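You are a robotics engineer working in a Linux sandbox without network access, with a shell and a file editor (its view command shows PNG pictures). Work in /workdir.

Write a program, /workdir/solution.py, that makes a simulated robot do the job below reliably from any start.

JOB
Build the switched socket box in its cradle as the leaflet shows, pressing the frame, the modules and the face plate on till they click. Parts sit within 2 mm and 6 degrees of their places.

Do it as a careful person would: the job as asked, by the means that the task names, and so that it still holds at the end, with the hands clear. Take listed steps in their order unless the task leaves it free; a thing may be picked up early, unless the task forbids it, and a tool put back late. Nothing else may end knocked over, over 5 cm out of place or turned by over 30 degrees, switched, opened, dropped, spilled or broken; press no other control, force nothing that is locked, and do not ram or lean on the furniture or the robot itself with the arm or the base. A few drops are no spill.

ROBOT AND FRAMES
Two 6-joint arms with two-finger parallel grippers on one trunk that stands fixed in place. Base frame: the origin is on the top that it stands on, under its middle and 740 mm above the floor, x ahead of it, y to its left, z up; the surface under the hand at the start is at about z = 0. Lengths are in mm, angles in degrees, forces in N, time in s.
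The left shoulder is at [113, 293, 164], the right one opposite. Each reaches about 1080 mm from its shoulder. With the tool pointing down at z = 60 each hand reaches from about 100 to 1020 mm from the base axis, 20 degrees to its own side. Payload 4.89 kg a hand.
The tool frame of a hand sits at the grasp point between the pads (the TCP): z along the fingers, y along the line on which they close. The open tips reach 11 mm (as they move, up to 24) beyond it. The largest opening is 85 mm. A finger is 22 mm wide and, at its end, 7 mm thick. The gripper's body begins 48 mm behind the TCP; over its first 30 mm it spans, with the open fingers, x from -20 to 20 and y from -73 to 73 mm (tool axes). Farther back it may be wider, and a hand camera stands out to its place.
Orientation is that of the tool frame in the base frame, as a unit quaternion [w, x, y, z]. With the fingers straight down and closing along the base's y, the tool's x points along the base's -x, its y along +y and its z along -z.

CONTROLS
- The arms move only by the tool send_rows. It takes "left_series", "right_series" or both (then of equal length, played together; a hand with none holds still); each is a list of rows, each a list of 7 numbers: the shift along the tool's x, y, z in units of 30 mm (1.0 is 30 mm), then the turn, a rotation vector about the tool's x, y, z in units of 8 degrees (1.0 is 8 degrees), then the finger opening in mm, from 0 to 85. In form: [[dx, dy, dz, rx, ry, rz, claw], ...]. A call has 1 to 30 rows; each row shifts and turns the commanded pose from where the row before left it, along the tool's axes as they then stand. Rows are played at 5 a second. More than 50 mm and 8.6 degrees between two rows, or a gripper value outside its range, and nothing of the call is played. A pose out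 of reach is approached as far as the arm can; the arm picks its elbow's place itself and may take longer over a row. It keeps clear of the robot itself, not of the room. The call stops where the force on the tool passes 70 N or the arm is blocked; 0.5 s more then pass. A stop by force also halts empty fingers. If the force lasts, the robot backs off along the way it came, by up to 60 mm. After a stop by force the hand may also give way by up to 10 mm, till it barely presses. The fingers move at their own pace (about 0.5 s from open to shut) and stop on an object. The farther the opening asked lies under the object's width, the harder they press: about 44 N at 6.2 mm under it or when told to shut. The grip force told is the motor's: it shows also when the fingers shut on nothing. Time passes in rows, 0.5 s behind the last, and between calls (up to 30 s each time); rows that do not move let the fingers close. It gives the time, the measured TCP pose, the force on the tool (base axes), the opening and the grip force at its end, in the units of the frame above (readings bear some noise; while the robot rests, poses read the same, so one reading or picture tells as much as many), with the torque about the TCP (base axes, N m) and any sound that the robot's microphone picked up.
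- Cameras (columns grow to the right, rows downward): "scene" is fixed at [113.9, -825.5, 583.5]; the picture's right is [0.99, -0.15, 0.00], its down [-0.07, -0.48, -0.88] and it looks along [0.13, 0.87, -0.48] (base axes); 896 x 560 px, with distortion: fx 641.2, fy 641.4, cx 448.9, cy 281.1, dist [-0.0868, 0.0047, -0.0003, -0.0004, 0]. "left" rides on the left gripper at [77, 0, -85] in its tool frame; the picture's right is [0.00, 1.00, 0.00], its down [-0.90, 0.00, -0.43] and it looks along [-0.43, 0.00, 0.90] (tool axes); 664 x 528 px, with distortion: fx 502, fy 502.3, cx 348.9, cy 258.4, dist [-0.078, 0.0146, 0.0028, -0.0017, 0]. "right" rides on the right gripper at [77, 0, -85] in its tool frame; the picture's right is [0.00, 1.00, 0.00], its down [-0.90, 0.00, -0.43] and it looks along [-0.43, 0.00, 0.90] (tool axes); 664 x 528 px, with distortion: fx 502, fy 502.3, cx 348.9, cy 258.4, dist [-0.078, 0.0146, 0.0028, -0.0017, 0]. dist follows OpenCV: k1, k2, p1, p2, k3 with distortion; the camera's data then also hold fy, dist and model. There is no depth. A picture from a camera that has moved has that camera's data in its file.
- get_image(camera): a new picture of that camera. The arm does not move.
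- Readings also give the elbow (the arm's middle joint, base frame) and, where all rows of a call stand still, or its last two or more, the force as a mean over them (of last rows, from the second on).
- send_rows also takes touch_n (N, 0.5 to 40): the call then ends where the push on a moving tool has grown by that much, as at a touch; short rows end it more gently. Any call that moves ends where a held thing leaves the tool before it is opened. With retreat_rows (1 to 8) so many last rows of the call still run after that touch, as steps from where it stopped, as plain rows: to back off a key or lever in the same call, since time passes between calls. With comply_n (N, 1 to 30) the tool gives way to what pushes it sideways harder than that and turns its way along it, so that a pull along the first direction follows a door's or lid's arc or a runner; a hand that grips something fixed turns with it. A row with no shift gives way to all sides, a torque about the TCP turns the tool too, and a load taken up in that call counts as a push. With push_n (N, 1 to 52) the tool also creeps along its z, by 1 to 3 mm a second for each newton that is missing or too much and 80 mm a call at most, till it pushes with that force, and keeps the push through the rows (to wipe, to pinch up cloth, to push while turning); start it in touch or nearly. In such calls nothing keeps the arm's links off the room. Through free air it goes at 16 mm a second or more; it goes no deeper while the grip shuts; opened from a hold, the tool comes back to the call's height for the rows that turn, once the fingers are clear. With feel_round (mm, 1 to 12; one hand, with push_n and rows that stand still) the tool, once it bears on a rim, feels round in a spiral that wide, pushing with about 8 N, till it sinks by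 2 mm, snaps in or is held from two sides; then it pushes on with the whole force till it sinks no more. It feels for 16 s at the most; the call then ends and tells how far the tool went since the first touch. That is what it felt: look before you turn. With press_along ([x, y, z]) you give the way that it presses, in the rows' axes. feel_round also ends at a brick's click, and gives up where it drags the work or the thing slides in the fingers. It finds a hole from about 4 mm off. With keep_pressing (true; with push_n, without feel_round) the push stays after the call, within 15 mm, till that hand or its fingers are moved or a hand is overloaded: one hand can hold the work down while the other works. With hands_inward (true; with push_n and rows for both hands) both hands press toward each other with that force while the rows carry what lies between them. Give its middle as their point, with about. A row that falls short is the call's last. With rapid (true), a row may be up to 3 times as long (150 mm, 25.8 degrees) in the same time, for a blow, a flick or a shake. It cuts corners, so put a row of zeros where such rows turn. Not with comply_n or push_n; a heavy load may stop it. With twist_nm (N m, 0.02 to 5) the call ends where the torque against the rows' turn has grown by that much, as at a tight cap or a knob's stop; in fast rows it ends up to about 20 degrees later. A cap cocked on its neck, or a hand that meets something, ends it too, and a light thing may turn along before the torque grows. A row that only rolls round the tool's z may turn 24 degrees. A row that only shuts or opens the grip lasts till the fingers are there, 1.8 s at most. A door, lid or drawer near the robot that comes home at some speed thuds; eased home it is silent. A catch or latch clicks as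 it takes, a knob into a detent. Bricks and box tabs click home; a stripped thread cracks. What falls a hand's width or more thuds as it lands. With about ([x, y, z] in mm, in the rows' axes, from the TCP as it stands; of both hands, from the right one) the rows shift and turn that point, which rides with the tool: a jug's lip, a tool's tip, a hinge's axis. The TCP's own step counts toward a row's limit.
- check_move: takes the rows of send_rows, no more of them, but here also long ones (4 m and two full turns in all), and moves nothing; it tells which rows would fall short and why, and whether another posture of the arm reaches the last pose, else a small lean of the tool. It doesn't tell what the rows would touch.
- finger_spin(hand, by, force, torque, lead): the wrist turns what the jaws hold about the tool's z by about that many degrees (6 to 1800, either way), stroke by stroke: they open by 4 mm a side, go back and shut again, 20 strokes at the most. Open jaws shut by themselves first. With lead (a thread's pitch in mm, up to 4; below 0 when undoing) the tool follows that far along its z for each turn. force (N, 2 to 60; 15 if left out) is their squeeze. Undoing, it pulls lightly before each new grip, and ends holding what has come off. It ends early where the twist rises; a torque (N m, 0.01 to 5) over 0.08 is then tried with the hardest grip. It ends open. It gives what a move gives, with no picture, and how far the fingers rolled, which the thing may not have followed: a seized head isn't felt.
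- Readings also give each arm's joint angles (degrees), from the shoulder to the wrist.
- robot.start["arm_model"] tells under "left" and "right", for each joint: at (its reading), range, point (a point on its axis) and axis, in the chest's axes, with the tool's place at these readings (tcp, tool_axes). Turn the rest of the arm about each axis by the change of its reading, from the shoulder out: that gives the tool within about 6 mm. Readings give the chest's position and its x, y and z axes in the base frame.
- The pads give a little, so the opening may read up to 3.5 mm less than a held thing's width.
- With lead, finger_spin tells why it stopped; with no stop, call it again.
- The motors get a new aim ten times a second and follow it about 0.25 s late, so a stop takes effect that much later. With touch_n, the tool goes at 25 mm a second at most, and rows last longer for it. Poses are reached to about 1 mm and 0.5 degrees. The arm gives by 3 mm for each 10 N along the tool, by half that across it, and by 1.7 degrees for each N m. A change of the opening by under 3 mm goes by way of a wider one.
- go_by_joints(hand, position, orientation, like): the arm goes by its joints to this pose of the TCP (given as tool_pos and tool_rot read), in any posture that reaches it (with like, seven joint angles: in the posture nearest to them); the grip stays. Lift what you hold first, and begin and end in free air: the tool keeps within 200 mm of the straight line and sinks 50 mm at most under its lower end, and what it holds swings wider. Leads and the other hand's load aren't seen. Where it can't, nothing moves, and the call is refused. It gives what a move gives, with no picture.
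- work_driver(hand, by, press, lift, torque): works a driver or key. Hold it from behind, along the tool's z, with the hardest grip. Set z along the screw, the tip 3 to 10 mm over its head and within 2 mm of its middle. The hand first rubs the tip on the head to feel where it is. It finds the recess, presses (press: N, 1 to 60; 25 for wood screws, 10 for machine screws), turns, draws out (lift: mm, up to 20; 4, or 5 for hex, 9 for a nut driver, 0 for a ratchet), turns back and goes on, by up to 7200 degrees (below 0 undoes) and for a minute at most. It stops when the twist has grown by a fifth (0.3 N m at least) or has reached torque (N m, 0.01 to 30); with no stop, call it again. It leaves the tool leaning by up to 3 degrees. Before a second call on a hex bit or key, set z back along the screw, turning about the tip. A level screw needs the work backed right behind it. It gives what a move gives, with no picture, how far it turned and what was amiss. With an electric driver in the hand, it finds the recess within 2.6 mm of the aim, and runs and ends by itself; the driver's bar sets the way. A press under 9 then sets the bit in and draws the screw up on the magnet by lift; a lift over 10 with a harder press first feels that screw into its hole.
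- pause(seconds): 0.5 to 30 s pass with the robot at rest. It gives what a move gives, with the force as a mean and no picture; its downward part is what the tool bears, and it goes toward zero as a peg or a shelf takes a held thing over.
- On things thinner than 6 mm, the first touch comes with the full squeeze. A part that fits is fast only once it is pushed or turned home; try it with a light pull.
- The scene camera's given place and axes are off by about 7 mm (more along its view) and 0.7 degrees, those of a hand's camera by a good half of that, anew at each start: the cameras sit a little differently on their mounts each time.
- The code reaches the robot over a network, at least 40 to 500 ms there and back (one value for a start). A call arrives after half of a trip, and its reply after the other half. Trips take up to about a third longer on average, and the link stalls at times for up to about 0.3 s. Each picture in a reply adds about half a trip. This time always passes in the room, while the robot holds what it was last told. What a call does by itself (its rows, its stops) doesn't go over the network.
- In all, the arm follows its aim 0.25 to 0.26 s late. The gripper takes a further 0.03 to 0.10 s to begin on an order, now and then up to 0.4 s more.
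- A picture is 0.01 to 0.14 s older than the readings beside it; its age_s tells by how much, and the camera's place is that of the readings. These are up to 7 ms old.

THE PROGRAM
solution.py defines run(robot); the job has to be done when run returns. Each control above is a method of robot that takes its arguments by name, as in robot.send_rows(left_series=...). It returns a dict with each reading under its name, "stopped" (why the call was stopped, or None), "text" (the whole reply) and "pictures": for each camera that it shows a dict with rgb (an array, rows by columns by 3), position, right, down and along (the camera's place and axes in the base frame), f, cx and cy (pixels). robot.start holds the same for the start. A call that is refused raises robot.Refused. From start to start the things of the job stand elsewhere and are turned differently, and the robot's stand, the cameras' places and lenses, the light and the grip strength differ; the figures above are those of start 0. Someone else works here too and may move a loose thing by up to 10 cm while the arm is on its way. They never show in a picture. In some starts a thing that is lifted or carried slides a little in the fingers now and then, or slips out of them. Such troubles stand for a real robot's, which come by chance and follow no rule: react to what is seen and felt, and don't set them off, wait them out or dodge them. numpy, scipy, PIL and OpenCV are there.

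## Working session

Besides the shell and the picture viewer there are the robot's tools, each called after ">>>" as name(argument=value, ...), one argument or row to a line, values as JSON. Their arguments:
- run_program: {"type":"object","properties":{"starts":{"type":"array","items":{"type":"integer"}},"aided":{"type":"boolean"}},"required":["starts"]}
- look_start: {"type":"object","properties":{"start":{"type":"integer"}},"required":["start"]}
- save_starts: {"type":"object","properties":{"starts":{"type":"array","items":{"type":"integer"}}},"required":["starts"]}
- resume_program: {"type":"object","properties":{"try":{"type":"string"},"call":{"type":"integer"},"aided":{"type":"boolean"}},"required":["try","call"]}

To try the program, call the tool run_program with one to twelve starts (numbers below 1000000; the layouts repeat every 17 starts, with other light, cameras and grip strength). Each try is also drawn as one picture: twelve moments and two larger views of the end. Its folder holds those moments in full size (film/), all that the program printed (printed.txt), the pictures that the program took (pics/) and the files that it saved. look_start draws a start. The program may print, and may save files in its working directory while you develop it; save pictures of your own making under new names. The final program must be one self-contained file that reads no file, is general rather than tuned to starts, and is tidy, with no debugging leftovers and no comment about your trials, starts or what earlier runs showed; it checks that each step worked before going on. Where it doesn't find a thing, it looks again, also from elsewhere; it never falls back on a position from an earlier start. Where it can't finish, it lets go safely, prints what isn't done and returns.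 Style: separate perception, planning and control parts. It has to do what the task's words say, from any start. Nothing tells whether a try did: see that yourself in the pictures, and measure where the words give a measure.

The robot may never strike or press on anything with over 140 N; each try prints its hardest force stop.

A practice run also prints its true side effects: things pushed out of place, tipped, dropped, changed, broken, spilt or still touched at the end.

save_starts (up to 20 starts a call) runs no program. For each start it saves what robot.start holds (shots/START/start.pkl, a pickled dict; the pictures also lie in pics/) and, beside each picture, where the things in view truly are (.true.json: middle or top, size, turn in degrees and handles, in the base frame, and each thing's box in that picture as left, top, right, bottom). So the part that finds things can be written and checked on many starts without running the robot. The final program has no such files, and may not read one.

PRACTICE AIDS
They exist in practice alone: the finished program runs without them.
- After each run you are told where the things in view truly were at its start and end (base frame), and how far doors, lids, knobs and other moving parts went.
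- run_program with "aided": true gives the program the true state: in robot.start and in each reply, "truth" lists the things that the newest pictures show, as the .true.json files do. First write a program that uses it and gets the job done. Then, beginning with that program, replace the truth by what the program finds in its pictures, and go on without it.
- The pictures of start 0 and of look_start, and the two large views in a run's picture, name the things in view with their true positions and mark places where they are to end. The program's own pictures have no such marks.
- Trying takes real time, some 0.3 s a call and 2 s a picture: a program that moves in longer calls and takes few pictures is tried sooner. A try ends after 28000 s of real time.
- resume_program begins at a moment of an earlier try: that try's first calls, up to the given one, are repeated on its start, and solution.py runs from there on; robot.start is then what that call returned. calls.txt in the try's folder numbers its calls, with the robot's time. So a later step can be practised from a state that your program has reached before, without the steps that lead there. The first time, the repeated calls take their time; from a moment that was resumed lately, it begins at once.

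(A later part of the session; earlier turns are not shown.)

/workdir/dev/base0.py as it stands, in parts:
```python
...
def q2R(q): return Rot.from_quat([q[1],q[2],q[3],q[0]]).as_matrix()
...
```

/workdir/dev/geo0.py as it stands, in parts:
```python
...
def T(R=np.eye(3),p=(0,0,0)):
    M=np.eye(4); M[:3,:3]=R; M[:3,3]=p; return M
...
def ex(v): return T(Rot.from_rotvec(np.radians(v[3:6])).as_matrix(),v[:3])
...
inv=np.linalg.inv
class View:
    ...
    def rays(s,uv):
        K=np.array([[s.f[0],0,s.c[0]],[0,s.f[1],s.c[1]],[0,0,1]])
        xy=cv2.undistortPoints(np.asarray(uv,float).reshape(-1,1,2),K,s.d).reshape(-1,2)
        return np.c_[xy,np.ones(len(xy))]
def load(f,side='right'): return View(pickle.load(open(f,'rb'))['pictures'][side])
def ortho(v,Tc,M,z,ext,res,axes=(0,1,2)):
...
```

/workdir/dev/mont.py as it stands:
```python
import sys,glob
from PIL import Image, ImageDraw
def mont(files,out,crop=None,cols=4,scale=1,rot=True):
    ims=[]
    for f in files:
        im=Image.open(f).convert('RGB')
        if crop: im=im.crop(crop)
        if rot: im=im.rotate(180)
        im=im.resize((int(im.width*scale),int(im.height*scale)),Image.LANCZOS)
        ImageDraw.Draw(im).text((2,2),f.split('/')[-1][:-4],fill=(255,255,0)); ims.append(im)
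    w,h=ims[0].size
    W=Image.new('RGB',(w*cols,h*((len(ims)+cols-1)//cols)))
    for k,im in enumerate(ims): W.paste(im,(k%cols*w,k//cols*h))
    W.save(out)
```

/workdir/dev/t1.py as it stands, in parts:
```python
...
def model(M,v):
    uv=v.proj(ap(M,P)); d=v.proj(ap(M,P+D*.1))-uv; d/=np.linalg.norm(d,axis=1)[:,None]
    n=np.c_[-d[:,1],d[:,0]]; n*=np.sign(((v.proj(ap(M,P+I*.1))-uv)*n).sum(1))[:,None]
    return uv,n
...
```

>>> run_program(
  starts=[5],
)

```text
start 5: the program ran to its end; ended at 180 s after 226 calls; force stops 0; side effects: none; picture: runs/006_start5/film.png
truly, at the start (base frame, mm): green terminal block middle [344.0, 123.0, 17.0], turned 76.0 degrees; black cord entry middle [393.0, 9.0, 18.0], turned -67.0 degrees; black cord entry middle [164.0, 76.0, 9.0], turned 119.0 degrees; grey mounting frame middle [355.0, 265.0, 23.0], turned -90.0 degrees; outlet module middle [206.0, -114.0, 14.0], turned 45.0 degrees; red switch module middle [332.0, -110.0, 24.0], turned -19.0 degrees; red switch module middle [394.0, 149.0, 24.0], turned -173.0 degrees; outlet module middle [145.0, -73.0, 14.0], turned -11.0 degrees; face plate middle [211.0, -297.0, 8.0], turned -123.0 degrees; socket leaflet middle [602.0, 17.0, 133.0], turned -89.0 degrees; socket work board middle [330.0, 75.0, 10.0], turned -90.0 degrees; blue lead plug middle [543.0, -380.0, 8.0], turned 179.0 degrees; socket back shell middle [285.0, 75.0, 27.0], turned -90.0 degrees; blue connector middle [540.0, -420.0, 7.0], turned 180.0 degrees; blue lead middle [387.0, -400.0, 3.0]; green lead plug middle [523.0, -460.0, 8.0], turned 180.0 degrees
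truly, at the end (base frame, mm): green terminal block middle [344.0, 123.0, 17.0], turned 76.0 degrees; black cord entry middle [393.0, 9.0, 18.0], turned -67.0 degrees; black cord entry middle [164.0, 76.0, 9.0], turned 119.0 degrees; grey mounting frame middle [355.0, 265.0, 23.0], turned -90.0 degrees; outlet module middle [206.0, -114.0, 14.0], turned 45.0 degrees; red switch module middle [332.0, -110.0, 24.0], turned -19.0 degrees; red switch module middle [394.0, 149.0, 24.0], turned -173.0 degrees; outlet module middle [145.0, -73.0, 14.0], turned -11.0 degrees; face plate middle [211.0, -297.0, 8.0], turned -123.0 degrees; socket back shell middle [285.0, 75.0, 27.0], turned -90.0 degrees; socket work board middle [330.0, 75.0, 10.0], turned -90.0 degrees; socket leaflet middle [602.0, 17.0, 133.0], turned -89.0 degrees
```

```bash
cd /workdir/dev; cat > t2.py <<'EOF'
from geo0 import *
import glob
import base0
log=pickle.load(open(sorted(glob.glob('../runs/*/log.pkl'))[-1],'rb'))
p=np.array([l[1] for l in log]); cum=np.cumsum([l[0] for l in log],0)*[-1,1,-1,-1,1,-1]
r=np.array([np.degrees(Rot.from_matrix(base0.q2R(l[2])@base0.DOWN).as_rotvec()) for l in log])
Y=np.c_[p-p[0],r-r[0]]
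W,H=1500,150; im=np.full((H*6,W,3),255,np.uint8)
for a in range(6):
    for y,c in ((cum[:,a],(200,0,0)),(Y[:,a],(0,0,220))):
        if a<3: y=y-np.where(np.arange(len(y))>195,cum[:,a],0)
        pts=np.c_[np.arange(len(y))*W/len(y),H*a+H/2-y*(18 if a<3 else 36)].astype(np.int32); cv2.polylines(im,[pts],False,c)
    cv2.line(im,(0,H*a),(W,H*a),(0,0,0))
cv2.imwrite('/tmp/a.png',im)
d=np.diff(p,axis=0)[:196]; print([(i,np.round(x,1).tolist()) for i,x in enumerate(d) if np.linalg.norm(x)>.4])
EOF
python3 t2.py
```

```text
[(4, [-0.1, 0.1, 1.0]), (5, [-0.3, -0.9, -0.1]), (6, [0.2, -0.1, 1.0]), (11, [-1.3, 0.5, 0.2]), (14, [-0.2, -1.2, -0.1]), (18, [-1.0, 0.6, 0.7]), (21, [1.1, -0.4, 0.3]), (24, [0.0, -0.1, -1.1]), (26, [0.9, -0.3, -0.2]), (30, [0.8, 0.5, 0.1]), (34, [1.3, 0.5, 0.7]), (36, [0.2, -0.2, -0.7]), (39, [-1.3, 0.4, -0.2]), (40, [0.6, 1.0, 0.1]), (41, [0.0, -0.4, 0.0]), (44, [0.7, -0.6, 0.2]), (45, [-0.2, 1.0, -0.2]), (46, [0.1, -0.1, 0.9]), (47, [-0.8, 0.1, 0.0]), (50, [0.4, 1.1, 0.1]), (52, [-0.2, -1.0, -1.2]), (54, [0.0, -0.1, 1.1]), (55, [-0.5, 0.1, -0.8]), (59, [-0.5, -0.7, 0.2]), (61, [1.0, -0.5, -0.2]), (64, [-0.3, -0.8, 0.0]), (65, [1.0, -0.3, 0.1]), (67, [-0.8, -0.1, -0.1]), (73, [0.2, -0.2, -1.0]), (76, [0.1, 0.0, -1.2]), (80, [-0.3, 0.2, -0.8]), (84, [-0.7, 0.4, 0.6]), (85, [1.1, -0.6, 0.3]), (92, [-0.1, 0.2, 0.8]), (93, [-1.0, 0.5, 0.0]), (95, [1.1, -0.4, 1.0]), (96, [-1.0, 0.3, -0.4]), (98, [0.9, -0.5, 0.3]), (102, [0.2, 0.1, 1.2]), (112, [0.2, 0.4, -1.4]), (113, [-0.6, -0.9, 0.0]), (118, [0.5, 0.7, 0.3]), (126, [0.2, -0.1, 1.0]), (127, [-0.2, -0.2, -0.3]), (129, [-1.2, 0.6, -0.2]), (130, [0.3, 0.5, 0.0]), (131, [-0.2, -0.9, 0.0]), (132, [0.4, 0.9, 0.1]), (133, [0.9, -1.0, 0.1]), (136, [-0.8, 0.4, -0.1]), (137, [0.8, -0.2, 0.0]), (139, [-0.9, 0.3, 0.1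]), (141, [-0.2, -0.8, -0.8]), (145, [0.2, 0.4, 0.0]), (150, [0.1, -0.7, 0.5]), (159, [0.0, -0.2, -1.1]), (161, [-0.2, 0.0, 1.0]), (167, [0.1, 1.0, -0.1]), (190, [0.5, 0.7, -0.1]), (192, [-0.2, -0.8, -0.2]), (195, [0.2, 0.3, -3.7])]
```

View /tmp/a.png

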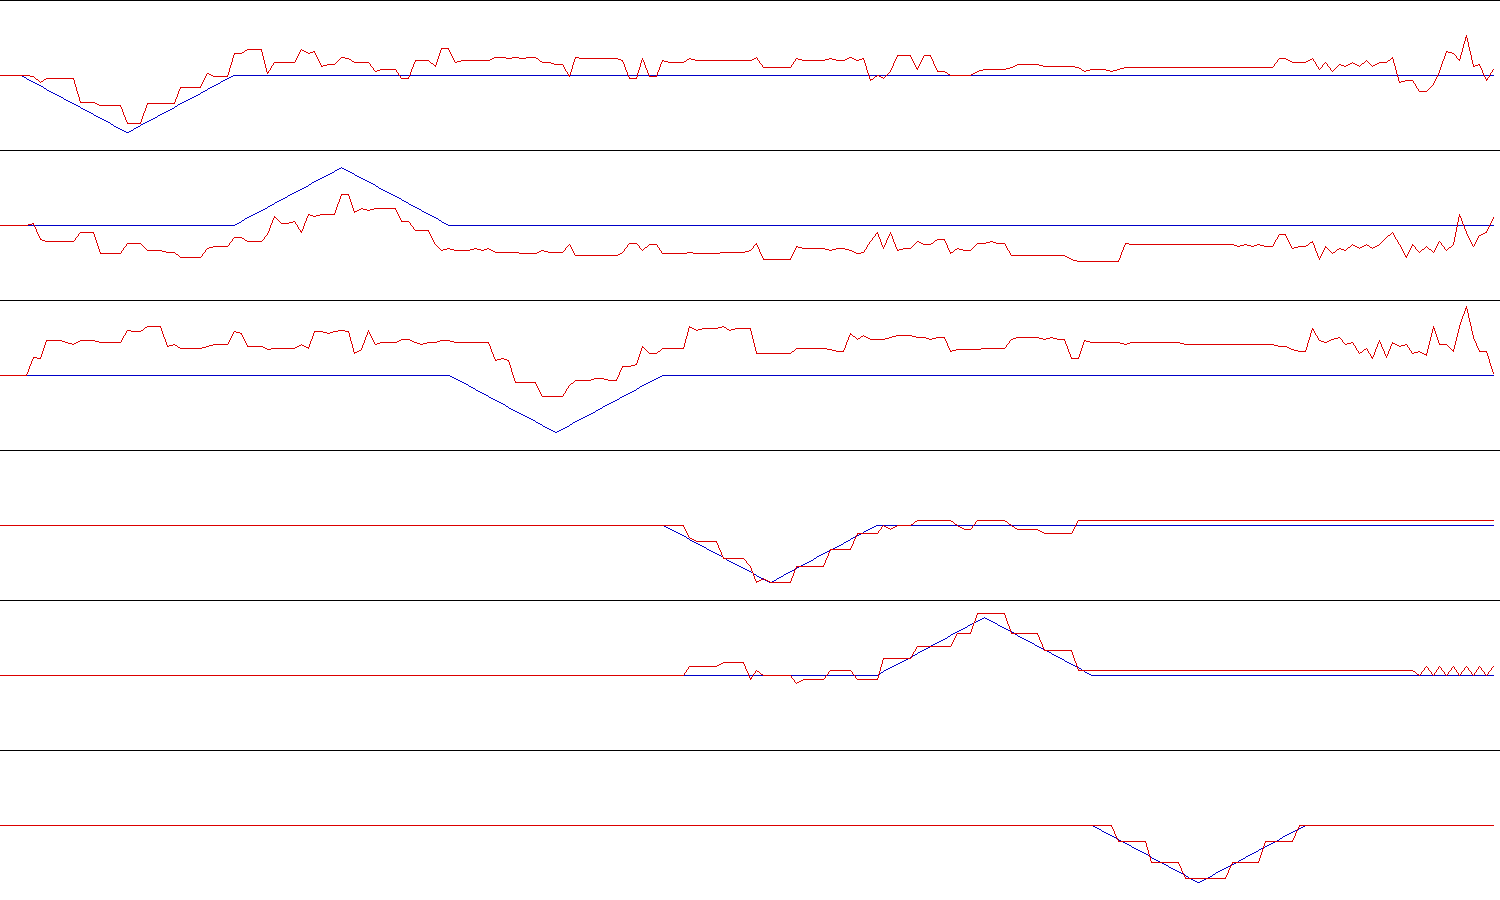

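```bash
cd /workdir/dev
cat > t3.py <<'EOF'
from geo0 import *
np.set_printoptions(suppress=True,precision=1)
L={4:[(479,455),(467,560)],2:[(390,345),(150,560)],3:[(339,260),(0,167)],0:[(240,195),(175,0)],1:[(552,305),(664,15)]}
A=[];b=[]
for k,uv in L.items():
    v=View(pickle.load(open(f'../shots/{k}/start.pkl','rb'))['pictures']['scene']); r=v.rays(uv)@v.T[:3,:3].T
    n=np.cross(*r); n/=np.linalg.norm(n); A.append(n); b.append(n@v.T[:3,3])
A=np.array(A);b=np.array(b)
for z in (50,100,300,500,700): 
    s=np.linalg.lstsq(A[:,:2],b-A[:,2]*z,rcond=None); print(z,s[0],s[1])
# fingers
x=np.load('cal0.npy')
ims=[]
import base0
v=load('../runs/003_start0/box_190_0_0.pkl'); o=pickle.load(open('../shots/0/start.pkl','rb'))
Tt=T(base0.q2R(o['right_tool_rot']),o['right_tool_pos']); v0=View(o['pictures']['right'])
C=inv(Tt)@v0.T@ex(x[:6]); print(C[:3,3], (inv(Tt)@v0.T)[:3,3])
for X in (11,7):
    im=ortho(v,C,np.eye(4),X,(-75,75,-40,20),8,(1,2,0)); ims.append((255*(im/255.)**.6).astype(np.uint8))
cv2.imwrite('/tmp/a.png',np.vstack(ims)[...,::-1])
EOF
python3 t3.py
```

```text
50 [0.6 6.8] [361.]
100 [-9.7  6.7] [302.9]
300 [-50.8   6.3] [214.6]
500 [-91.9   6. ] [357.1]
700 [-133.     5.7] [730.5]
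[ 83.5   1.4 -86.1] [ 77.4  -0.7 -85.8]
```

View /tmp/a.png

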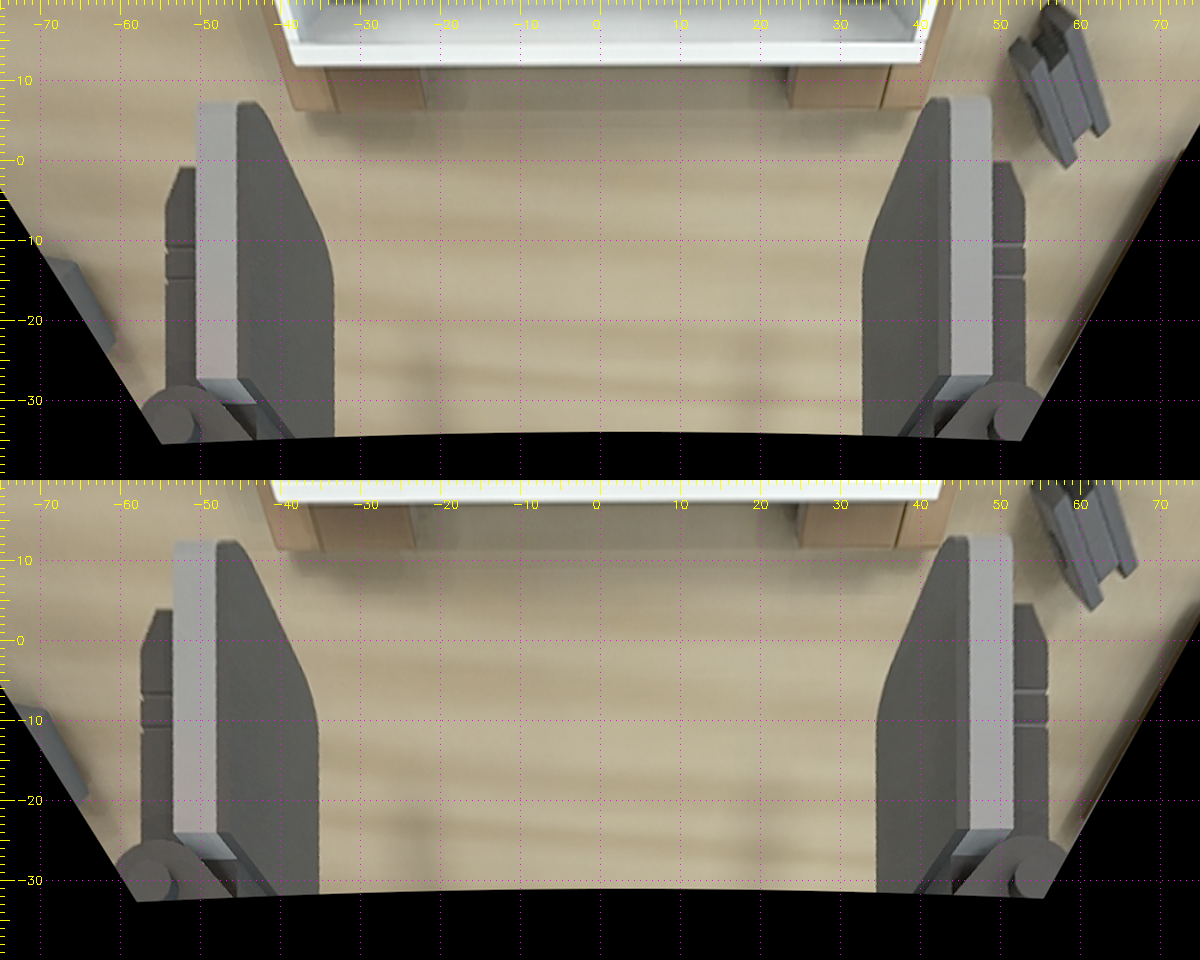

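```bash
mkdir -p /workdir/dev/src; cd /workdir/dev; cat > src/00_head.py <<'EOF'
"""Builds the switched socket box in its cradle, step by step as the leaflet shows.

Parts of the program: frames and shapes, perception, planning, control, the job.
Lengths are in mm and angles in degrees; a pose is a 4 x 4 matrix in the robot's base frame.
"""
import itertools
from dataclasses import dataclass, field

import cv2
import numpy as np
from scipy.spatial import ConvexHull
from scipy.spatial.transform import Rotation

# ======================================================================================
# Frames
# ======================================================================================

UP = np.array([0.0, 0.0, 1.0])


def pose(rotation=None, position=(0.0, 0.0, 0.0)):
    matrix = np.eye(4)
    if rotation is not None:
        matrix[:3, :3] = rotation
    matrix[:3, 3] = position
    return matrix


def shift(x=0.0, y=0.0, z=0.0):
    return pose(None, (x, y, z))


def turn(axis, degrees):
    """A turn about "x", "y" or "z"."""
    cos, sin = np.cos(np.radians(degrees)), np.sin(np.radians(degrees))
    i, j = {"x": (1, 2), "y": (2, 0), "z": (0, 1)}[axis]
    matrix = np.eye(4)
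    matrix[i, i], matrix[i, j], matrix[j, i], matrix[j, j] = cos, -sin, sin, cos
    return matrix


def twist(vector):
    """The pose of a shift (first three numbers) and a rotation vector in degrees (last three)."""
    return pose(cv2.Rodrigues(np.radians(np.asarray(vector[3:6], float)))[0], vector[:3])


def untwist(matrix):
    return np.r_[matrix[:3, 3], Rotation.from_matrix(matrix[:3, :3]).as_rotvec(degrees=True)]


def inverse(matrix):
    return pose(matrix[:3, :3].T, -matrix[:3, :3].T @ matrix[:3, 3])


def apply(matrix, points):
    return np.asarray(points, float) @ matrix[:3, :3].T + matrix[:3, 3]


def unit(vectors):
    return vectors / np.maximum(np.linalg.norm(vectors, axis=-1, keepdims=True), 1e-9)


def gap(first, second):
    """Distance and angle between two poses."""
    vector = untwist(inverse(first) @ second)
    return np.linalg.norm(vector[:3]), np.linalg.norm(vector[3:])


def blend(first, second, share):
    return first @ twist(untwist(inverse(first) @ second) * share)


def wrap(degrees):
    return (degrees + 180.0) % 360.0 - 180.0


def heading(vector):
    return np.degrees(np.arctan2(vector[1], vector[0]))


def angle_between(first, second):
    return np.degrees(np.arccos(np.clip(unit(first) @ unit(second), -1.0, 1.0)))


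def swing(start, end):
    """The smallest rotation that takes one direction to another."""
    axis = unit(np.cross(start, end))
    return twist(np.r_[0.0, 0.0, 0.0, axis * angle_between(start, end)])


def turned_in_place(matrix, rotation):
    return pose(rotation[:3, :3] @ matrix[:3, :3], matrix[:3, 3])


TOOL_DOWN = turn("y", 180.0)
EOF
cat > src/30_kin.py <<'EOF'


# ======================================================================================
# Planning: the arms' reach and clearance
# ======================================================================================

CAMERA_IN_TOOL = pose(np.array([[0.0, 1.0, 0.0], [-0.903, 0.0, -0.4297], [-0.4297, 0.0, 0.903]]).T, (77.0, 0.0, -85.0))
CAMERA_LEAN = 25.45
PAD_HALF_WIDTH = 11.0
TRUNK = [((0.0, 0.0, 0.0), (0.0, 0.0, 50.0), 50.0),
         ((35.0, 0.0, 75.0), (-80.0, 0.0, 75.0), 35.0),
         ((0.0, 0.0, 50.0), (-200.0, 0.0, 1000.0), 28.0)]


def tip_depth(opening):
    """How far the finger tips reach beyond the tool's grasp point."""
    return float(np.interp(opening, (0, 10, 20, 30, 40, 50, 60, 70, 85), (24.1, 24.3, 24.0, 23.4, 22.4, 20.9, 18.8, 16.1, 10.5)))


def beads(capsules, spacing=30.0):
    """Spheres (x, y, z, radius) strung along capsules (start, end, radius)."""
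    rows = []
    for start, end, radius in capsules:
        start, end = np.asarray(start, float), np.asarray(end, float)
        shares = np.linspace(0.0, 1.0, int(np.linalg.norm(end - start) / spacing) + 2)[:, None]
        rows.append(np.c_[start + shares * (end - start), np.full(len(shares), radius)])
    return np.vstack(rows)


def sphere_gap(first, second):
    distances = np.linalg.norm(first[:, None, :3] - second[None, :, :3], axis=2)
    return float((distances - first[:, 3:] - second[:, 3]).min())


def finger_spheres(opening):
    """The two fingers in the tool frame."""
    rows = []
    for x, rise in itertools.product((-8.0, -4.0, 0.0, 4.0, 8.0), (3.0, 7.0, 11.0, 16.0, 22.0, 28.0, 34.0)):
        rows.append((x, 3.2, rise, 3.2))
    for x, rise in itertools.product((-4.0, 0.0, 4.0), (8.5, 13.0, 18.0, 24.0, 30.0)):
        rows.append((x, 10.0, rise, 4.0))
    for x in (-10.0, 0.0, 10.0):
        rows += [(x, 11.0, 44.0, 10.0), (x, 22.0, 54.0, 10.0)]
    finger = np.array(rows)
    finger[:, 1] += opening / 2
    finger[:, 2] = tip_depth(opening) - finger[:, 2]
    return np.vstack([finger, finger * (1, -1, 1, 1)])


HAND_SPHERES = beads([((0, -54, -62), (0, 54, -62), 21.0), ((0, 0, -95), (0, 0, -140), 42.0),
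                      ((77, -6, -96), (77, 6, -96), 24.0), ((40, 0, -125), (85, 0, -108), 20.0),
                      ((-55, 0, -110), (-55, 0, -125), 25.0)], 15.0)


def hand_spheres(tool, opening):
    spheres = np.vstack([finger_spheres(opening), HAND_SPHERES])
    return np.c_[apply(tool, spheres[:, :3]), spheres[:, 3]]


class Kinematics:
    """One six-joint arm with the elbow up and the wrist over the tool, worked out as if it were the right one."""

    LIMITS = np.array([[-165.0, 165.0], [-70.0, 100.0], [12.0, 152.0], [-60.0, 265.0], [25.0, 155.0], [-170.0, 170.0]])

    def __init__(self, model, chest):
        self.mirror = np.diag([1.0, -np.sign(model["point"][0][1]), 1.0, 1.0])
        points = apply(self.mirror, np.array(model["point"]) + chest)
        tcp = apply(self.mirror, np.array(model["tcp"]) + chest)
        self.base = points[0]
        across = unit(points[1] - self.base)
        self.shoulder_offset, self.elbow_offset, self.wrist_offset = ((points[i] - self.base) @ across for i in (1, 3, 6))
        self.upper_arm = np.linalg.norm(np.cross(points[3] - points[1], across))
        self.forearm = np.linalg.norm(points[4] - points[3])
        self.wrist = np.linalg.norm(points[6] - points[5])
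        self.hand = np.linalg.norm(tcp - points[6])
        self.foot = apply(self.mirror, self.base)

    def joints(self, tool):
        """The joint angles that reach a pose, or None."""
        tool = self.mirror @ tool @ self.mirror
        centre = tool[:3, 3] - self.hand * tool[:3, 2] - self.base
        radius = np.hypot(*centre[:2])
        if radius < self.wrist_offset + 20.0:
            return None
        pan = heading(centre) - np.degrees(np.arcsin(self.wrist_offset / radius))
        local = turn("z", -pan)[:3, :3]
        axes, centre = local @ tool[:3, :3], local @ centre
        link = unit(np.cross(axes[:, 2], (0.0, 1.0, 0.0)))
        out, _, high = centre - self.wrist * link
        cosine = (out ** 2 + high ** 2 - self.upper_arm ** 2 - self.forearm ** 2) / (2 * self.upper_arm * self.forearm)
        if abs(cosine) > 1.0:
            return None
        elbow = np.arccos(cosine)
        lift = np.arctan2(out, high) - np.arctan2(self.forearm * np.sin(elbow), self.upper_arm + self.forearm * cosine)
        pitch = np.arctan2(-link[2], link[0])
        angles = np.r_[pan, np.degrees([lift, elbow, lift + elbow - pitch, np.arccos(axes[1, 2]),
                                        np.arctan2(-link @ axes[:, 1] * -1.0, -link @ axes[:, 0])])]
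        inside = np.all(angles >= self.LIMITS[:, 0]) and np.all(angles <= self.LIMITS[:, 1])
        return angles if inside else None

    def chain(self, angles):
        """The tool's pose and the links (start, end, radius) at these joint angles."""
        pan, lift, elbow, wrist, tilt, roll = angles
        base = shift(*self.base) @ turn("z", pan)
        upper = base @ turn("y", lift) @ shift(z=self.upper_arm)
        fore = upper @ turn("y", elbow) @ shift(z=self.forearm)
        centre = fore @ turn("y", -wrist) @ shift(self.wrist, self.wrist_offset) @ turn("x", 90.0 - tilt)
        tool = centre @ turn("z", -roll) @ TOOL_DOWN @ shift(z=self.hand)
        side, inner = self.shoulder_offset, self.elbow_offset
        links = [(base, (0, 0, -self.base[2]), base, (0, 0, 10), 68.0),
                 (base, (0, 0, 0), base, (0, side + 15, 0), 62.0),
                 (base, (0, side, 0), upper, (0, side, 0), 52.0),
                 (upper, (0, side + 15, 0), upper, (0, inner, 0), 62.0),
                 (upper, (0, inner, 0), fore, (0, inner, 0), 44.0),
                 (fore, (0, inner - 20, 0), fore, (0, self.wrist_offset, 0), 45.0),
                 (centre, (-self.wrist - 20, 0, 0), centre, (0, 0, 0), 45.0),
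                 (centre, (0, 0, 20), centre, (0, 0, -100), 45.0)]
        capsules = [(apply(self.mirror @ a, p), apply(self.mirror @ b, q), radius) for a, p, b, q, radius in links]
        return self.mirror @ tool @ self.mirror, capsules
EOF
cat > tk.py <<'EOF'
import pickle,glob
exec(open('src/00_head.py').read()); exec(open('src/30_kin.py').read())
np.set_printoptions(suppress=True,precision=1,linewidth=200)
def rd(o,s):
    q=o[s+'_tool_rot']; return pose(Rotation.from_quat(q[1:]+q[:1]).as_matrix(),o[s+'_tool_pos'])
st=pickle.load(open('../shots/5/start.pkl','rb'))
K={s:Kinematics(st['arm_model'][s],st['chest position']) for s in ('left','right')}
print(vars(K['left']))
obs=[st]+[pickle.load(open(f,'rb')) for f in glob.glob('../runs/004*/*.rd')][:6]
for o in obs:
  for s in K:
    t=rd(o,s); q=K[s].joints(t); print(s,q,o[s+'_joint angles'], None if q is None else np.array(gap(K[s].chain(q)[0],t)))
EOF
python3 tk.py
```

```text
{'mirror': array([[ 1.,  0.,  0.,  0.],
       [ 0., -1.,  0.,  0.],
       [ 0.,  0.,  1.,  0.],
       [ 0.,  0.,  0.,  1.]]), 'base': array([  60., -420.,  164.]), 'shoulder_offset': np.float64(138.02974317153536), 'elbow_offset': np.float64(7.000737506257107), 'wrist_offset': np.float64(133.8608590833799), 'upper_arm': np.float64(425.0016466725376), 'forearm': np.float64(392.0007397952203), 'wrist': np.float64(141.41258784139407), 'hand': np.float64(142.09999999999997), 'foot': array([ 60., 420., 164.])}
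left [  9.6  -2.2 113.2 111.   90.    9.6] [9.6, 0.2, 0.0, 95.9, 96.0, 90.0, 9.6] [0. 0.]
right [ 12.9   0.2 107.7 107.9  90.   12.9] [12.9, 3.3, 0.0, 89.6, 92.9, 90.0, 12.9] [0. 0.]
left [-111.8  -27.4  124.6   97.1   90.1  -21.8] [-111.8, -21.5, 0.0, 106.7, 85.1, 90.1, -21.8] [0. 0.]
right None [1.7, -48.9, 0.0, 149.1, 97.8, 93.5, -55.3] None
left [-111.9  -27.4  124.6   97.1   90.1  -21.9] [-111.8, -21.5, 0.0, 106.7, 85.1, 90.1, -21.8] [0. 0.]
right [ 44.   22.  112.4 115.5  72.5  41.1] [41.2, 22.6, 0.0, 97.1, 100.1, 73.4, 38.2] [0. 0.]
left [-111.8  -27.4  124.6   97.1   90.1  -21.8] [-111.8, -21.5, 0.0, 106.7, 85.1, 90.1, -21.8] [0. 0.]
right [ 52.5  20.5 135.4 175.2  92.6   6.9] [53.2, 5.0, 0.0, 129.6, 153.9, 92.9, 7.6] [0. 0.]
left [-111.9  -27.4  124.6   97.1   90.1  -21.9] [-111.8, -21.5, 0.0, 106.7, 85.1, 90.1, -21.8] [0. 0.]
right [ 59.6  25.4 128.2 166.8 110.8  56.8] [63.9, 14.6, 0.0, 120.0, 146.3, 111.7, 61.3] [0. 0.]
left [-111.8  -27.4  124.6   97.1   90.1  -21.8] [-111.8, -21.5, 0.0, 106.7, 85.1, 90.1, -21.8] [0. 0.]
right [ 51.6  19.2 122.3 141.3  89.7  51.6] [51.6, 13.6, 0.0, 110.2, 123.7, 89.7, 51.6] [0. 0.]
left [-111.9  -27.4  124.6   97.1   90.1  -21.9] [-111.8, -21.5, 0.0, 106.7, 85.1, 90.1, -21.8] [0. 0.]
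right [ 47.2  34.5 120.3 171.7  80.7 -27.3] [45.3, 21.4, 0.0, 117.1, 155.1, 80.1, -29.1] [0. 0.]
```

```bash
cd /workdir/dev; python3 - <<'EOF'
s=open('src/30_kin.py').read()
s=s.replace("""        self.wrist = np.linalg.norm(points[6] - points[5])
        self.hand = np.linalg.norm(tcp - points[6])
""","""        fingers = unit(tcp - points[6])
        self.wrist = np.linalg.norm(np.cross(points[6] - points[5], fingers))
        self.hand = (tcp - points[5]) @ fingers
""").replace("np.arctan2(-link @ axes[:, 1] * -1.0, -link @ axes[:, 0])","np.arctan2(link @ axes[:, 1], -link @ axes[:, 0])")
open('src/30_kin.py','w').write(s)
EOF
python3 tk.py | tail -8
```

```text
left [-111.8  -21.5  106.7   85.1   90.1  -21.8] [-111.8, -21.5, 0.0, 106.7, 85.1, 90.1, -21.8] [0. 0.]
right [ 53.2   5.  129.6 153.9  92.8   7.5] [53.2, 5.0, 0.0, 129.6, 153.9, 92.9, 7.6] [0. 0.]
left [-111.8  -21.5  106.7   85.1   90.1  -21.8] [-111.8, -21.5, 0.0, 106.7, 85.1, 90.1, -21.8] [0. 0.]
right [ 63.9  14.6 120.  146.2 111.7  61.3] [63.9, 14.6, 0.0, 120.0, 146.3, 111.7, 61.3] [0. 0.]
left [-111.8  -21.5  106.7   85.1   90.1  -21.8] [-111.8, -21.5, 0.0, 106.7, 85.1, 90.1, -21.8] [0. 0.]
right [ 51.6  13.6 110.3 123.7  89.7  51.6] [51.6, 13.6, 0.0, 110.2, 123.7, 89.7, 51.6] [0. 0.]
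left [-111.8  -21.5  106.7   85.1   90.1  -21.8] [-111.8, -21.5, 0.0, 106.7, 85.1, 90.1, -21.8] [0. 0.]
right [ 45.4  21.4 117.1 155.   80.2 -29. ] [45.3, 21.4, 0.0, 117.1, 155.1, 80.1, -29.1] [0. 0.]
```

```bash
cd /workdir/dev; cat >> src/30_kin.py <<'EOF'


@dataclass
class Block:
    """A box that the hands must keep out of."""
    pose: np.ndarray
    half: np.ndarray
    owner: object = None


class Space:
    """What one arm has to keep clear of: the table, blocks on it, the trunk and the other arm."""

    def __init__(self, kinematics, blocks, robot_spheres):
        self.kinematics = kinematics
        self.blocks = blocks
        self.robot_spheres = robot_spheres
        self.frames = np.array([inverse(block.pose) for block in blocks]).reshape(-1, 4, 4)
        self.halves = np.array([block.half for block in blocks]).reshape(-1, 3)

    def without(self, *owners):
        kept = [block for block in self.blocks if not any(block.owner is owner for owner in owners)]
        return Space(self.kinematics, kept, self.robot_spheres)

    def with_blocks(self, blocks):
        return Space(self.kinematics, self.blocks + list(blocks), self.robot_spheres)

    def room(self, spheres):
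        """The least distance of spheres from the table and the blocks."""
        least = (spheres[:, 2] - spheres[:, 3]).min()
        if self.blocks:
            local = spheres[:, :3] @ self.frames[:, :3, :3].transpose(0, 2, 1) + self.frames[:, None, :3, 3]
            outside = np.abs(local) - self.halves[:, None]
            distances = np.linalg.norm(np.maximum(outside, 0.0), axis=2) + np.minimum(outside.max(axis=2), 0.0)
            least = min(least, (distances - spheres[:, 3]).min())
        return float(least)

    def finger_room(self, tool, opening):
        spheres = finger_spheres(opening)
        return self.room(np.c_[apply(tool, spheres[:, :3]), spheres[:, 3]])

    def arm_room(self, tool):
        """The least distance of the hand's body and the arm's outer links from anything; below 0 if out of reach."""
        angles = self.kinematics.joints(tool)
        if angles is None:
            return -100.0
        links = self.kinematics.chain(angles)[1]
        hand = np.c_[apply(tool, HAND_SPHERES[:, :3]), HAND_SPHERES[:, 3]]
        wrist = np.vstack([hand, beads(links[5:])])
        moving = np.vstack([wrist, beads(links[2:5])])
        return min(self.room(moving), sphere_gap(moving, self.robot_spheres), sphere_gap(wrist, beads(links[:3])))

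    def allows(self, tool, opening, margin=6.0, load=None):
        """Whether the arm, the fingers and a load (spheres in the tool frame) keep a margin at a pose."""
        if self.arm_room(tool) < min(margin, 6.0) or self.finger_room(tool, opening) < margin:
            return False
        return load is None or self.room(np.c_[apply(tool, load[:, :3]), load[:, 3]]) >= margin


def subdivide(waypoints, step, angle):
    """The poses after the first, with more put in so that none lies farther than a step from the last."""
    path = []
    for start, end in zip(waypoints, waypoints[1:]):
        distance, turning = gap(start, end)
        count = int(np.ceil(max(distance / step, turning / angle) - 1e-6))
        path += [blend(start, end, (i + 1) / count) for i in range(count)]
    return path


def crossing(kinematics, start, end, around):
    """Poses from start to end, straight or around the arm's foot, turning the way that the joints allow."""
    first, last = kinematics.joints(start), kinematics.joints(end)
    if first is None or last is None:
        return None
    count = int(np.ceil(max(gap(start, end)[0] / 40.0, np.abs(last - first).max() / 7.0, 1.0)))
    ends = [tool[:3, 3] - kinematics.foot for tool in (start, end)]
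    path = []
    for share in np.linspace(0.0, 1.0, count + 1):
        offset = ends[0] + share * (ends[1] - ends[0])
        if around:
            radius = np.interp(share, (0, 1), [np.hypot(*point[:2]) for point in ends])
            bearing = np.radians(np.interp(share, (0, 1), [heading(point) for point in ends]))
            offset[:2] = radius * np.cos(bearing), radius * np.sin(bearing)
        path.append(pose(kinematics.chain(first + share * (last - first))[0][:3, :3], kinematics.foot + offset))
    return path


def routes(space, start, goal, opening, load=None, margin=8.0):
    """Free ways from start to goal, the lowest first: up, across and down."""
    near = 14.0
    for rise, around in itertools.product((0.0, 25.0, 50.0, 90.0, 150.0, 230.0), (False, True)):
        floor = min(start[2, 3], goal[2, 3]) + rise
        lifted = [shift(z=max(floor - tool[2, 3], 0.0)) @ tool for tool in (start, goal)]
        across = crossing(space.kinematics, *lifted, around)
        if across is None:
            continue
        path = [start] + across + [goal]
        stages = subdivide(path, 12.0 if floor < 140.0 else 40.0, 8.0)
        middle = [tool for tool in stages if min(gap(tool, start)[0], gap(tool, goal)[0]) > near]
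        if all(space.allows(tool, opening, margin, load) for tool in middle[::3] + middle[1::3] + middle[2::3]):
            yield path


def viewpoint(target, distance, yaw, lean, mount=CAMERA_IN_TOOL):
    """The tool pose whose camera looks at a point, leaning from straight down toward the heading yaw."""
    camera = turn("z", yaw) @ turn("y", CAMERA_LEAN - lean) @ TOOL_DOWN @ mount
    return pose(camera[:3, :3], np.asarray(target) - distance * camera[:3, 2]) @ inverse(mount)
EOF
cat > src/40_control.py <<'EOF'


# ======================================================================================
# Control
# ======================================================================================

class Setback(Exception):
    """A step that went wrong and may be tried again."""


class Arm:
    """One arm: keeps track of its aim and its readings, moves it and takes its pictures."""

    def __init__(self, robot, side):
        self.robot, self.side = robot, side
        self.kinematics = Kinematics(robot.start["arm_model"][side], np.array(robot.start["chest position"]))
        self.sounds = []
        self.read(robot.start)
        self.aim = self.tool
        self.claw = 85.0
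        self.camera_fix = np.eye(4)
        self.calibrated = False
        self.mounts = [untwist(inverse(CAMERA_IN_TOOL) @ inverse(self.tool) @ stated_pose(robot.start["pictures"][side]))]

    def read(self, reply):
        w, x, y, z = reply[self.side + "_tool_rot"]
        self.tool = pose(Rotation.from_quat((x, y, z, w)).as_matrix(), reply[self.side + "_tool_pos"])
        self.opening = reply[self.side + "_opening"]
        self.grip_force = reply[self.side + "_grasp_force"]
        self.force = np.array(reply.get(self.side + "_mean force", reply[self.side + "_contact_force"]))
        self.stopped = reply["stopped"]
        self.sounds += [line for line in reply["text"].splitlines() if line.startswith(("sound", "heard"))]
        self.reply = reply

    @property
    def mount(self):
        """The camera's calibrated pose in the tool frame."""
        return CAMERA_IN_TOOL @ twist(np.mean(self.mounts, axis=0)) @ self.camera_fix

    def spheres(self):
        angles = self.kinematics.joints(self.tool)
        if angles is None:
            joints = self.reply[self.side + "_joint angles"]
            angles = np.array(joints[:2] + joints[3:])
        return np.vstack([beads(self.kinematics.chain(angles)[1]), hand_spheres(self.tool, 85.0)[::4]])

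    def rows(self, path):
        steps = [untwist(inverse(start) @ end) for start, end in zip([self.aim] + path, path)]
        return [[*map(float, step[:3] / 30.0), *map(float, step[3:] / 8.0), float(self.claw)] for step in steps]

    def follow(self, waypoints, step=45.0, rest=1, **options):
        """Moves through the waypoints and rests some rows; tells whether the last one was reached."""
        path = subdivide([self.aim] + list(waypoints), step, 8.0)
        path += [(path or [self.aim])[-1]] * max(rest, 0 if path else 1)
        for first in range(0, len(path), 30):
            stretch = path[first:first + 30]
            self.read(self.robot.send_rows(**{self.side + "_series": self.rows(stretch)}, **options))
            distance, angle = gap(self.tool, stretch[-1])
            if self.stopped:
                self.aim = min(subdivide([self.aim] + stretch, 0.25, 0.5) + [self.aim], key=lambda aim: sum(gap(aim, self.tool)))
                if gap(self.aim, self.tool)[0] > 4.0:
                    self.aim = self.tool
                return False
            if (distance > 8.0 or angle > 3.0) and np.linalg.norm(self.force) < 10.0:
                self.aim = self.tool
                return False
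            self.aim = stretch[-1]
        return True

    def reaches(self, waypoints):
        """Asks the robot whether it can go through the waypoints."""
        path = subdivide([self.aim] + list(waypoints), 200.0, 30.0)
        if not path:
            return True
        if len(path) > 30:
            path = [path[i] for i in np.linspace(0, len(path) - 1, 30).round().astype(int)]
        return "fall short" not in self.robot.check_move(**{self.side + "_series": self.rows(path)})["text"]

    def set_claw(self, opening):
        self.claw = float(np.clip(opening, 0.0, 85.0))
        self.follow([], rest=2)

    def look(self):
        picture = self.robot.get_image(camera=self.side)["pictures"][self.side]
        self.mounts.append(untwist(inverse(CAMERA_IN_TOOL) @ inverse(self.tool) @ stated_pose(picture)))
        return View(picture, self.camera_fix, self.tool, self.opening)
EOF
cat > stub.py <<'EOF'

import pickle
def stated_pose(p):
    u,_,v=np.linalg.svd(np.array([p['right'],p['down'],p['along']]).T); return pose(u@v,p['position'])
def View(*a): return a
def run(robot):
    arms={s:Arm(robot,s) for s in ('left','right')}
    data=[]; truth={}
    def note(o):
        for t in o.get('truth',[]):
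            k=t['name']; L=truth.setdefault(k,[])
            if not any(np.linalg.norm(np.subtract(u['centre'],t['centre']))<5 for u in L): L.append(t)
    note(robot.start)
    def space(a):
        o=arms['left' if a.side=='right' else 'right']
        bl=[Block(shift(900,0,0),np.array([240,2000,2000.]))] if 0 else []
        if 'socket leaflet' in truth:
            t=truth['socket leaflet'][0]; bl.append(Block(shift(*t['centre'][:2],0)@turn('z',t['yaw']+90)@shift(-97)@turn('y',35)@shift(60,0,160),np.array([60,215,165.])))
        return Space(a.kinematics,bl+[Block(shift(0,0,0),np.array([2000,2000,42.]))],np.vstack([beads(TRUNK),o.spheres()]))
    def go(a,goal):
        sp=space(a)
        if not sp.allows(goal,85): return False
        for path in routes(sp,a.aim,goal,85):
            if a.reaches(path):
                ok=a.follow(path)
                if not ok: print('short',a.side,a.stopped,a.tool[:3,3],goal[:3,3])
                return ok
            print('check says no',a.side,np.round(goal[:3,3]),robot.check_move(**{a.side+'_series':a.rows(subdivide([a.aim]+path,200,30)[-30:])})['text'] if 0 else '')
        print('no route',a.side,np.round(goal[:3,3])); return False
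    def snap(a,tag):
        o=robot.get_image(camera=a.side); note(o)
        data.append(dict(tag=tag,side=a.side,pic=o['pictures'][a.side],truth=o['truth'],tool=a.tool,opening=a.opening,joints=a.reply[a.side+'_joint angles']))
        data[-1]['pic']={k:v for k,v in data[-1]['pic'].items()}
    def park(a):
        print('park',go(a,a.kinematics.chain(np.array([-120,0,85,85,90,-30.]))[0]),robot.start['clock'],a.reply['clock'])
    for a in arms.values(): a.follow([shift(z=400-a.aim[2,3])@a.aim])
    done=[]
    park(arms['left'])
    for side,sg in (('right',1),('left',-1)):
        a=arms[side]
        for y in (-170,0,170,340):
            if go(a,viewpoint((235,sg*(y+59)-20,0),424,90*sg,8)): snap(a,'survey')
            else: print('survey failed',side,y)
        sh=np.array(truth['socket back shell'][0]['centre'])
        for d,yaw,lean in ((200,90*sg,25),(180,90*sg,45),(200,0,25),(200,0,0),(200,170*sg,25),(200,-70*sg,25)):
            if go(a,viewpoint(sh,d,yaw,lean)): snap(a,'shell')
            else: print('calib failed',side,yaw,lean)
        for k in list(truth):
            if not any(w in k for w in ('module','cord','terminal','frame','plate')): continue
            for t in list(truth[k]):
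                c=np.array(t['centre'])
                if any(t is u for u in done) or (side=='right' and c[1]<sh[1]): continue
                n=0; yaws=np.random.RandomState(int(abs(c[0]*c[1]))).uniform(-180,180,30); last=None
                for yaw in yaws:
                    if last is not None and abs(wrap(yaw-last))<60: continue
                    if go(a,viewpoint(c,200 if t['size'][0]>100 else 175,yaw,25)): snap(a,k); n+=1; last=yaw
                    if n==2: break
                if n: done.append(t)
                if n<2: print('views',side,k,c,n)
        if side=='right': park(a)
    pickle.dump(data,open('data.pkl','wb'))
EOF
cat src/00_head.py src/30_kin.py src/40_control.py stub.py > ../solution.py
```

```text
(no output)
```

>>> run_program(
  starts=[17,27],
  aided=true,
)

```text
start 17: the program ran to its end; ended at 190 s after 123 calls; force stops 0; side effects: none; picture: runs/007_start17/film.png
truly, at the start (base frame, mm): black cord entry middle [322.0, 173.0, 18.0], turned -129.0 degrees; black cord entry middle [453.0, 136.0, 9.0], turned -30.0 degrees; grey mounting frame middle [355.0, 265.0, 23.0], turned -90.0 degrees; outlet module middle [141.0, 143.0, 14.0], turned -153.0 degrees; red switch module middle [359.0, -88.0, 24.0], turned -9.0 degrees; red switch module middle [187.0, 182.0, 10.0], turned -56.0 degrees; outlet module middle [424.0, -44.0, 23.0], turned 52.0 degrees; face plate middle [313.0, -287.0, 8.0], turned 7.0 degrees; socket leaflet middle [600.0, 70.0, 133.0], turned -86.0 degrees; red connector middle [540.0, 530.0, 7.0], turned -179.0 degrees; red lead plug middle [543.0, 570.0, 8.0], turned -178.0 degrees; red lead middle [387.0, 551.0, 3.0]; yellow connector middle [520.0, 605.0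, 7.0], turned 172.0 degrees; yellow lead plug middle [523.0, 645.0, 8.0], turned 180.0 degrees; yellow lead middle [367.0, 625.0, 3.0]; socket work board middle [330.0, 75.0, 10.0], turned -90.0 degrees
truly, at the end (base frame, mm): green terminal block middle [108.0, 264.0, 8.0], turned -95.0 degrees; black cord entry middle [322.0, 173.0, 18.0], turned -129.0 degrees; grey mounting frame middle [355.0, 265.0, 23.0], turned -90.0 degrees; outlet module middle [141.0, 143.0, 14.0], turned -153.0 degrees; red switch module middle [359.0, -88.0, 24.0], turned -9.0 degrees; red switch module middle [187.0, 182.0, 10.0], turned -56.0 degrees; face plate middle [313.0, -287.0, 8.0], turned 7.0 degrees; blue lead middle [387.0, -400.0, 3.0]; green lead middle [367.0, -480.0, 3.0]; blue lead plug middle [543.0, -380.0, 8.0], turned 179.0 degrees; blue connector middle [540.0, -420.0, 7.0], turned 180.0 degrees; green lead plug middle [523.0, -460.0, 8.0], turned 180.0 degrees; socket back shell middle [285.0, 75.0, 27.0], turned -90.0 degrees; socket work board middle [330.0, 75.0, 10.0], turned -90.0 degrees
park True 0.0 7.8
survey failed right 340
park True 0.0 122.8
survey failed left 340

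start 27: the program ran to its end; ended at 193 s after 117 calls; force stops 1, the hardest at 85 N; side effects: none; picture: runs/007_start27/film.png
truly, at the start (base frame, mm): green terminal block middle [354.0, 94.0, 7.0], turned -110.0 degrees; black cord entry middle [21.0, -112.0, 9.0], turned 152.0 degrees; black cord entry middle [122.0, 305.0, 9.0], turned -123.0 degrees; outlet module middle [0.0, -220.0, 14.0], turned 94.0 degrees; red switch module middle [131.0, 94.0, 24.0], turned -161.0 degrees; red switch module middle [296.0, 19.0, 24.0], turned 170.0 degrees; outlet module middle [327.0, -162.0, 23.0], turned 89.0 degrees; face plate middle [299.0, -243.0, 17.0], turned 28.0 degrees; socket leaflet middle [511.0, -18.0, 133.0], turned -91.0 degrees; blue lead plug middle [443.0, -480.0, 8.0], turned 179.0 degrees; red connector middle [440.0, 430.0, 7.0], turned -179.0 degrees; blue connector middle [440.0, -520.0, 7.0], turned 180.0 degrees; green lead plug middle [423.0, -560.0, 8.0], turned 180.0 degrees; blue lead middle [287.0, -500.0, 3.0]; red lead middle [287.0, 451.0, 3.0]; green connector middle [420.0, -600.0, 7.0], turned 169.0 degrees
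truly, at the end (base frame, mm): black cord entry middle [21.0, -112.0, 9.0], turned 152.0 degrees; black cord entry middle [122.0, 305.0, 9.0], turned -123.0 degrees; outlet module middle [0.0, -220.0, 14.0], turned 94.0 degrees; red switch module middle [131.0, 94.0, 24.0], turned -161.0 degrees; red switch module middle [296.0, 19.0, 24.0], turned 170.0 degrees; outlet module middle [327.0, -162.0, 23.0], turned 89.0 degrees; face plate middle [299.0, -243.0, 17.0], turned 28.0 degrees; socket work board middle [230.0, -25.0, 10.0], turned -90.0 degrees; socket leaflet middle [511.0, -18.0, 133.0], turned -91.0 degrees; blue lead middle [287.0, -500.0, 3.0]; blue lead plug middle [443.0, -480.0, 8.0], turned 179.0 degrees; blue connector middle [440.0, -520.0, 7.0], turned 180.0 degrees; green lead plug middle [423.0, -560.0, 8.0], turned 180.0 degrees; green lead middle [267.0, -580.0, 3.0]; green connector middle [420.0, -600.0, 7.0], turned 169.0 degrees
park True 0.0 9.2
survey failed right 340
check says no right [124. 305.  82.] 
check says no right [124. 305.  82.] 
check says no right [124. 305.  82.] 
check says no right [124. 305.  82.] 
check says no right [124. 305.  82.] 
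check says no right [124. 305.  82.] 
check says no right [124. 305.  82.] 
check says no right [124. 305.  82.] 
check says no right [124. 305.  82.] 
check says no right [124. 305.  82.] 
check says no right [124. 305.  82.] 
check says no right [124. 305.  82.] 
no route right [124. 305.  82.]
views right black cord entry [122. 305.   9.] 0
short right stopped in row 22 (right hand): the force on the tool passed its limit at 85 N (the readings are from after the stop); the commanded pose is now the measured one [ 581.6 -171.7  301.6] [ -69.12054524 -911.70076443  381.06855558]
park False 0.0 116.2
survey failed left 170
survey failed left 340
views left black cord entry [  21. -112.    9.] 0
views left black cord entry [122. 305.   9.] 0
views left outlet module [   0. -220.   14.] 0
```

```bash
cd /workdir/runs; ls; df -h . | tail -1; du -sh *
```

```text
002_start0
003_start0
004_start5
005_start5
006_start5
007_start17
007_start27
/dev/vda        252G  1.8G   80G   3% /
39M	002_start0
76M	003_start0
50M	004_start5
62M	005_start5
6.2M	006_start5
56M	007_start17
49M	007_start27
```

```bash
cd /workdir/runs/007_start27; ls film; grep -n " 11[0-9]\.\| 12[0-9]\." calls.txt | head; cd /workdir/dev; cat > t4.py <<'EOF'
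from geo0 import *
from mont import mont
d=pickle.load(open('../runs/007_start27/data.pkl','rb'))
ims=[x['pic']['rgb'] for x in d if x['tag']=='survey']
d=pickle.load(open('../runs/007_start17/data.pkl','rb'))
ims=ims[:5]+[cv2.resize(cv2.imread(sorted(__import__('glob').glob('../runs/007_start27/film/*'))[7])[...,::-1],(664,528))]+[x['pic']['rgb'] for x in d if x['tag']=='survey']
cv2.imwrite('/tmp/a.png',cv2.resize(np.vstack([np.hstack(ims[i:i+4]) for i in (0,4,8)]),None,fx=.72,fy=.72,interpolation=cv2.INTER_AREA)[...,::-1])
EOF
python3 t4.py
```

```text
00_0s.png
01_14s.png
02_26s.png
03_47s.png
04_65s.png
05_79s.png
06_94s.png
07_110s.png
08_126s.png
09_153s.png
10_173s.png
11_193s.png
72:72 111.0 s check_move
73:73 116.2 s send_rows
74:74 119.4 s check_move
75:75 126.2 s send_rows
```

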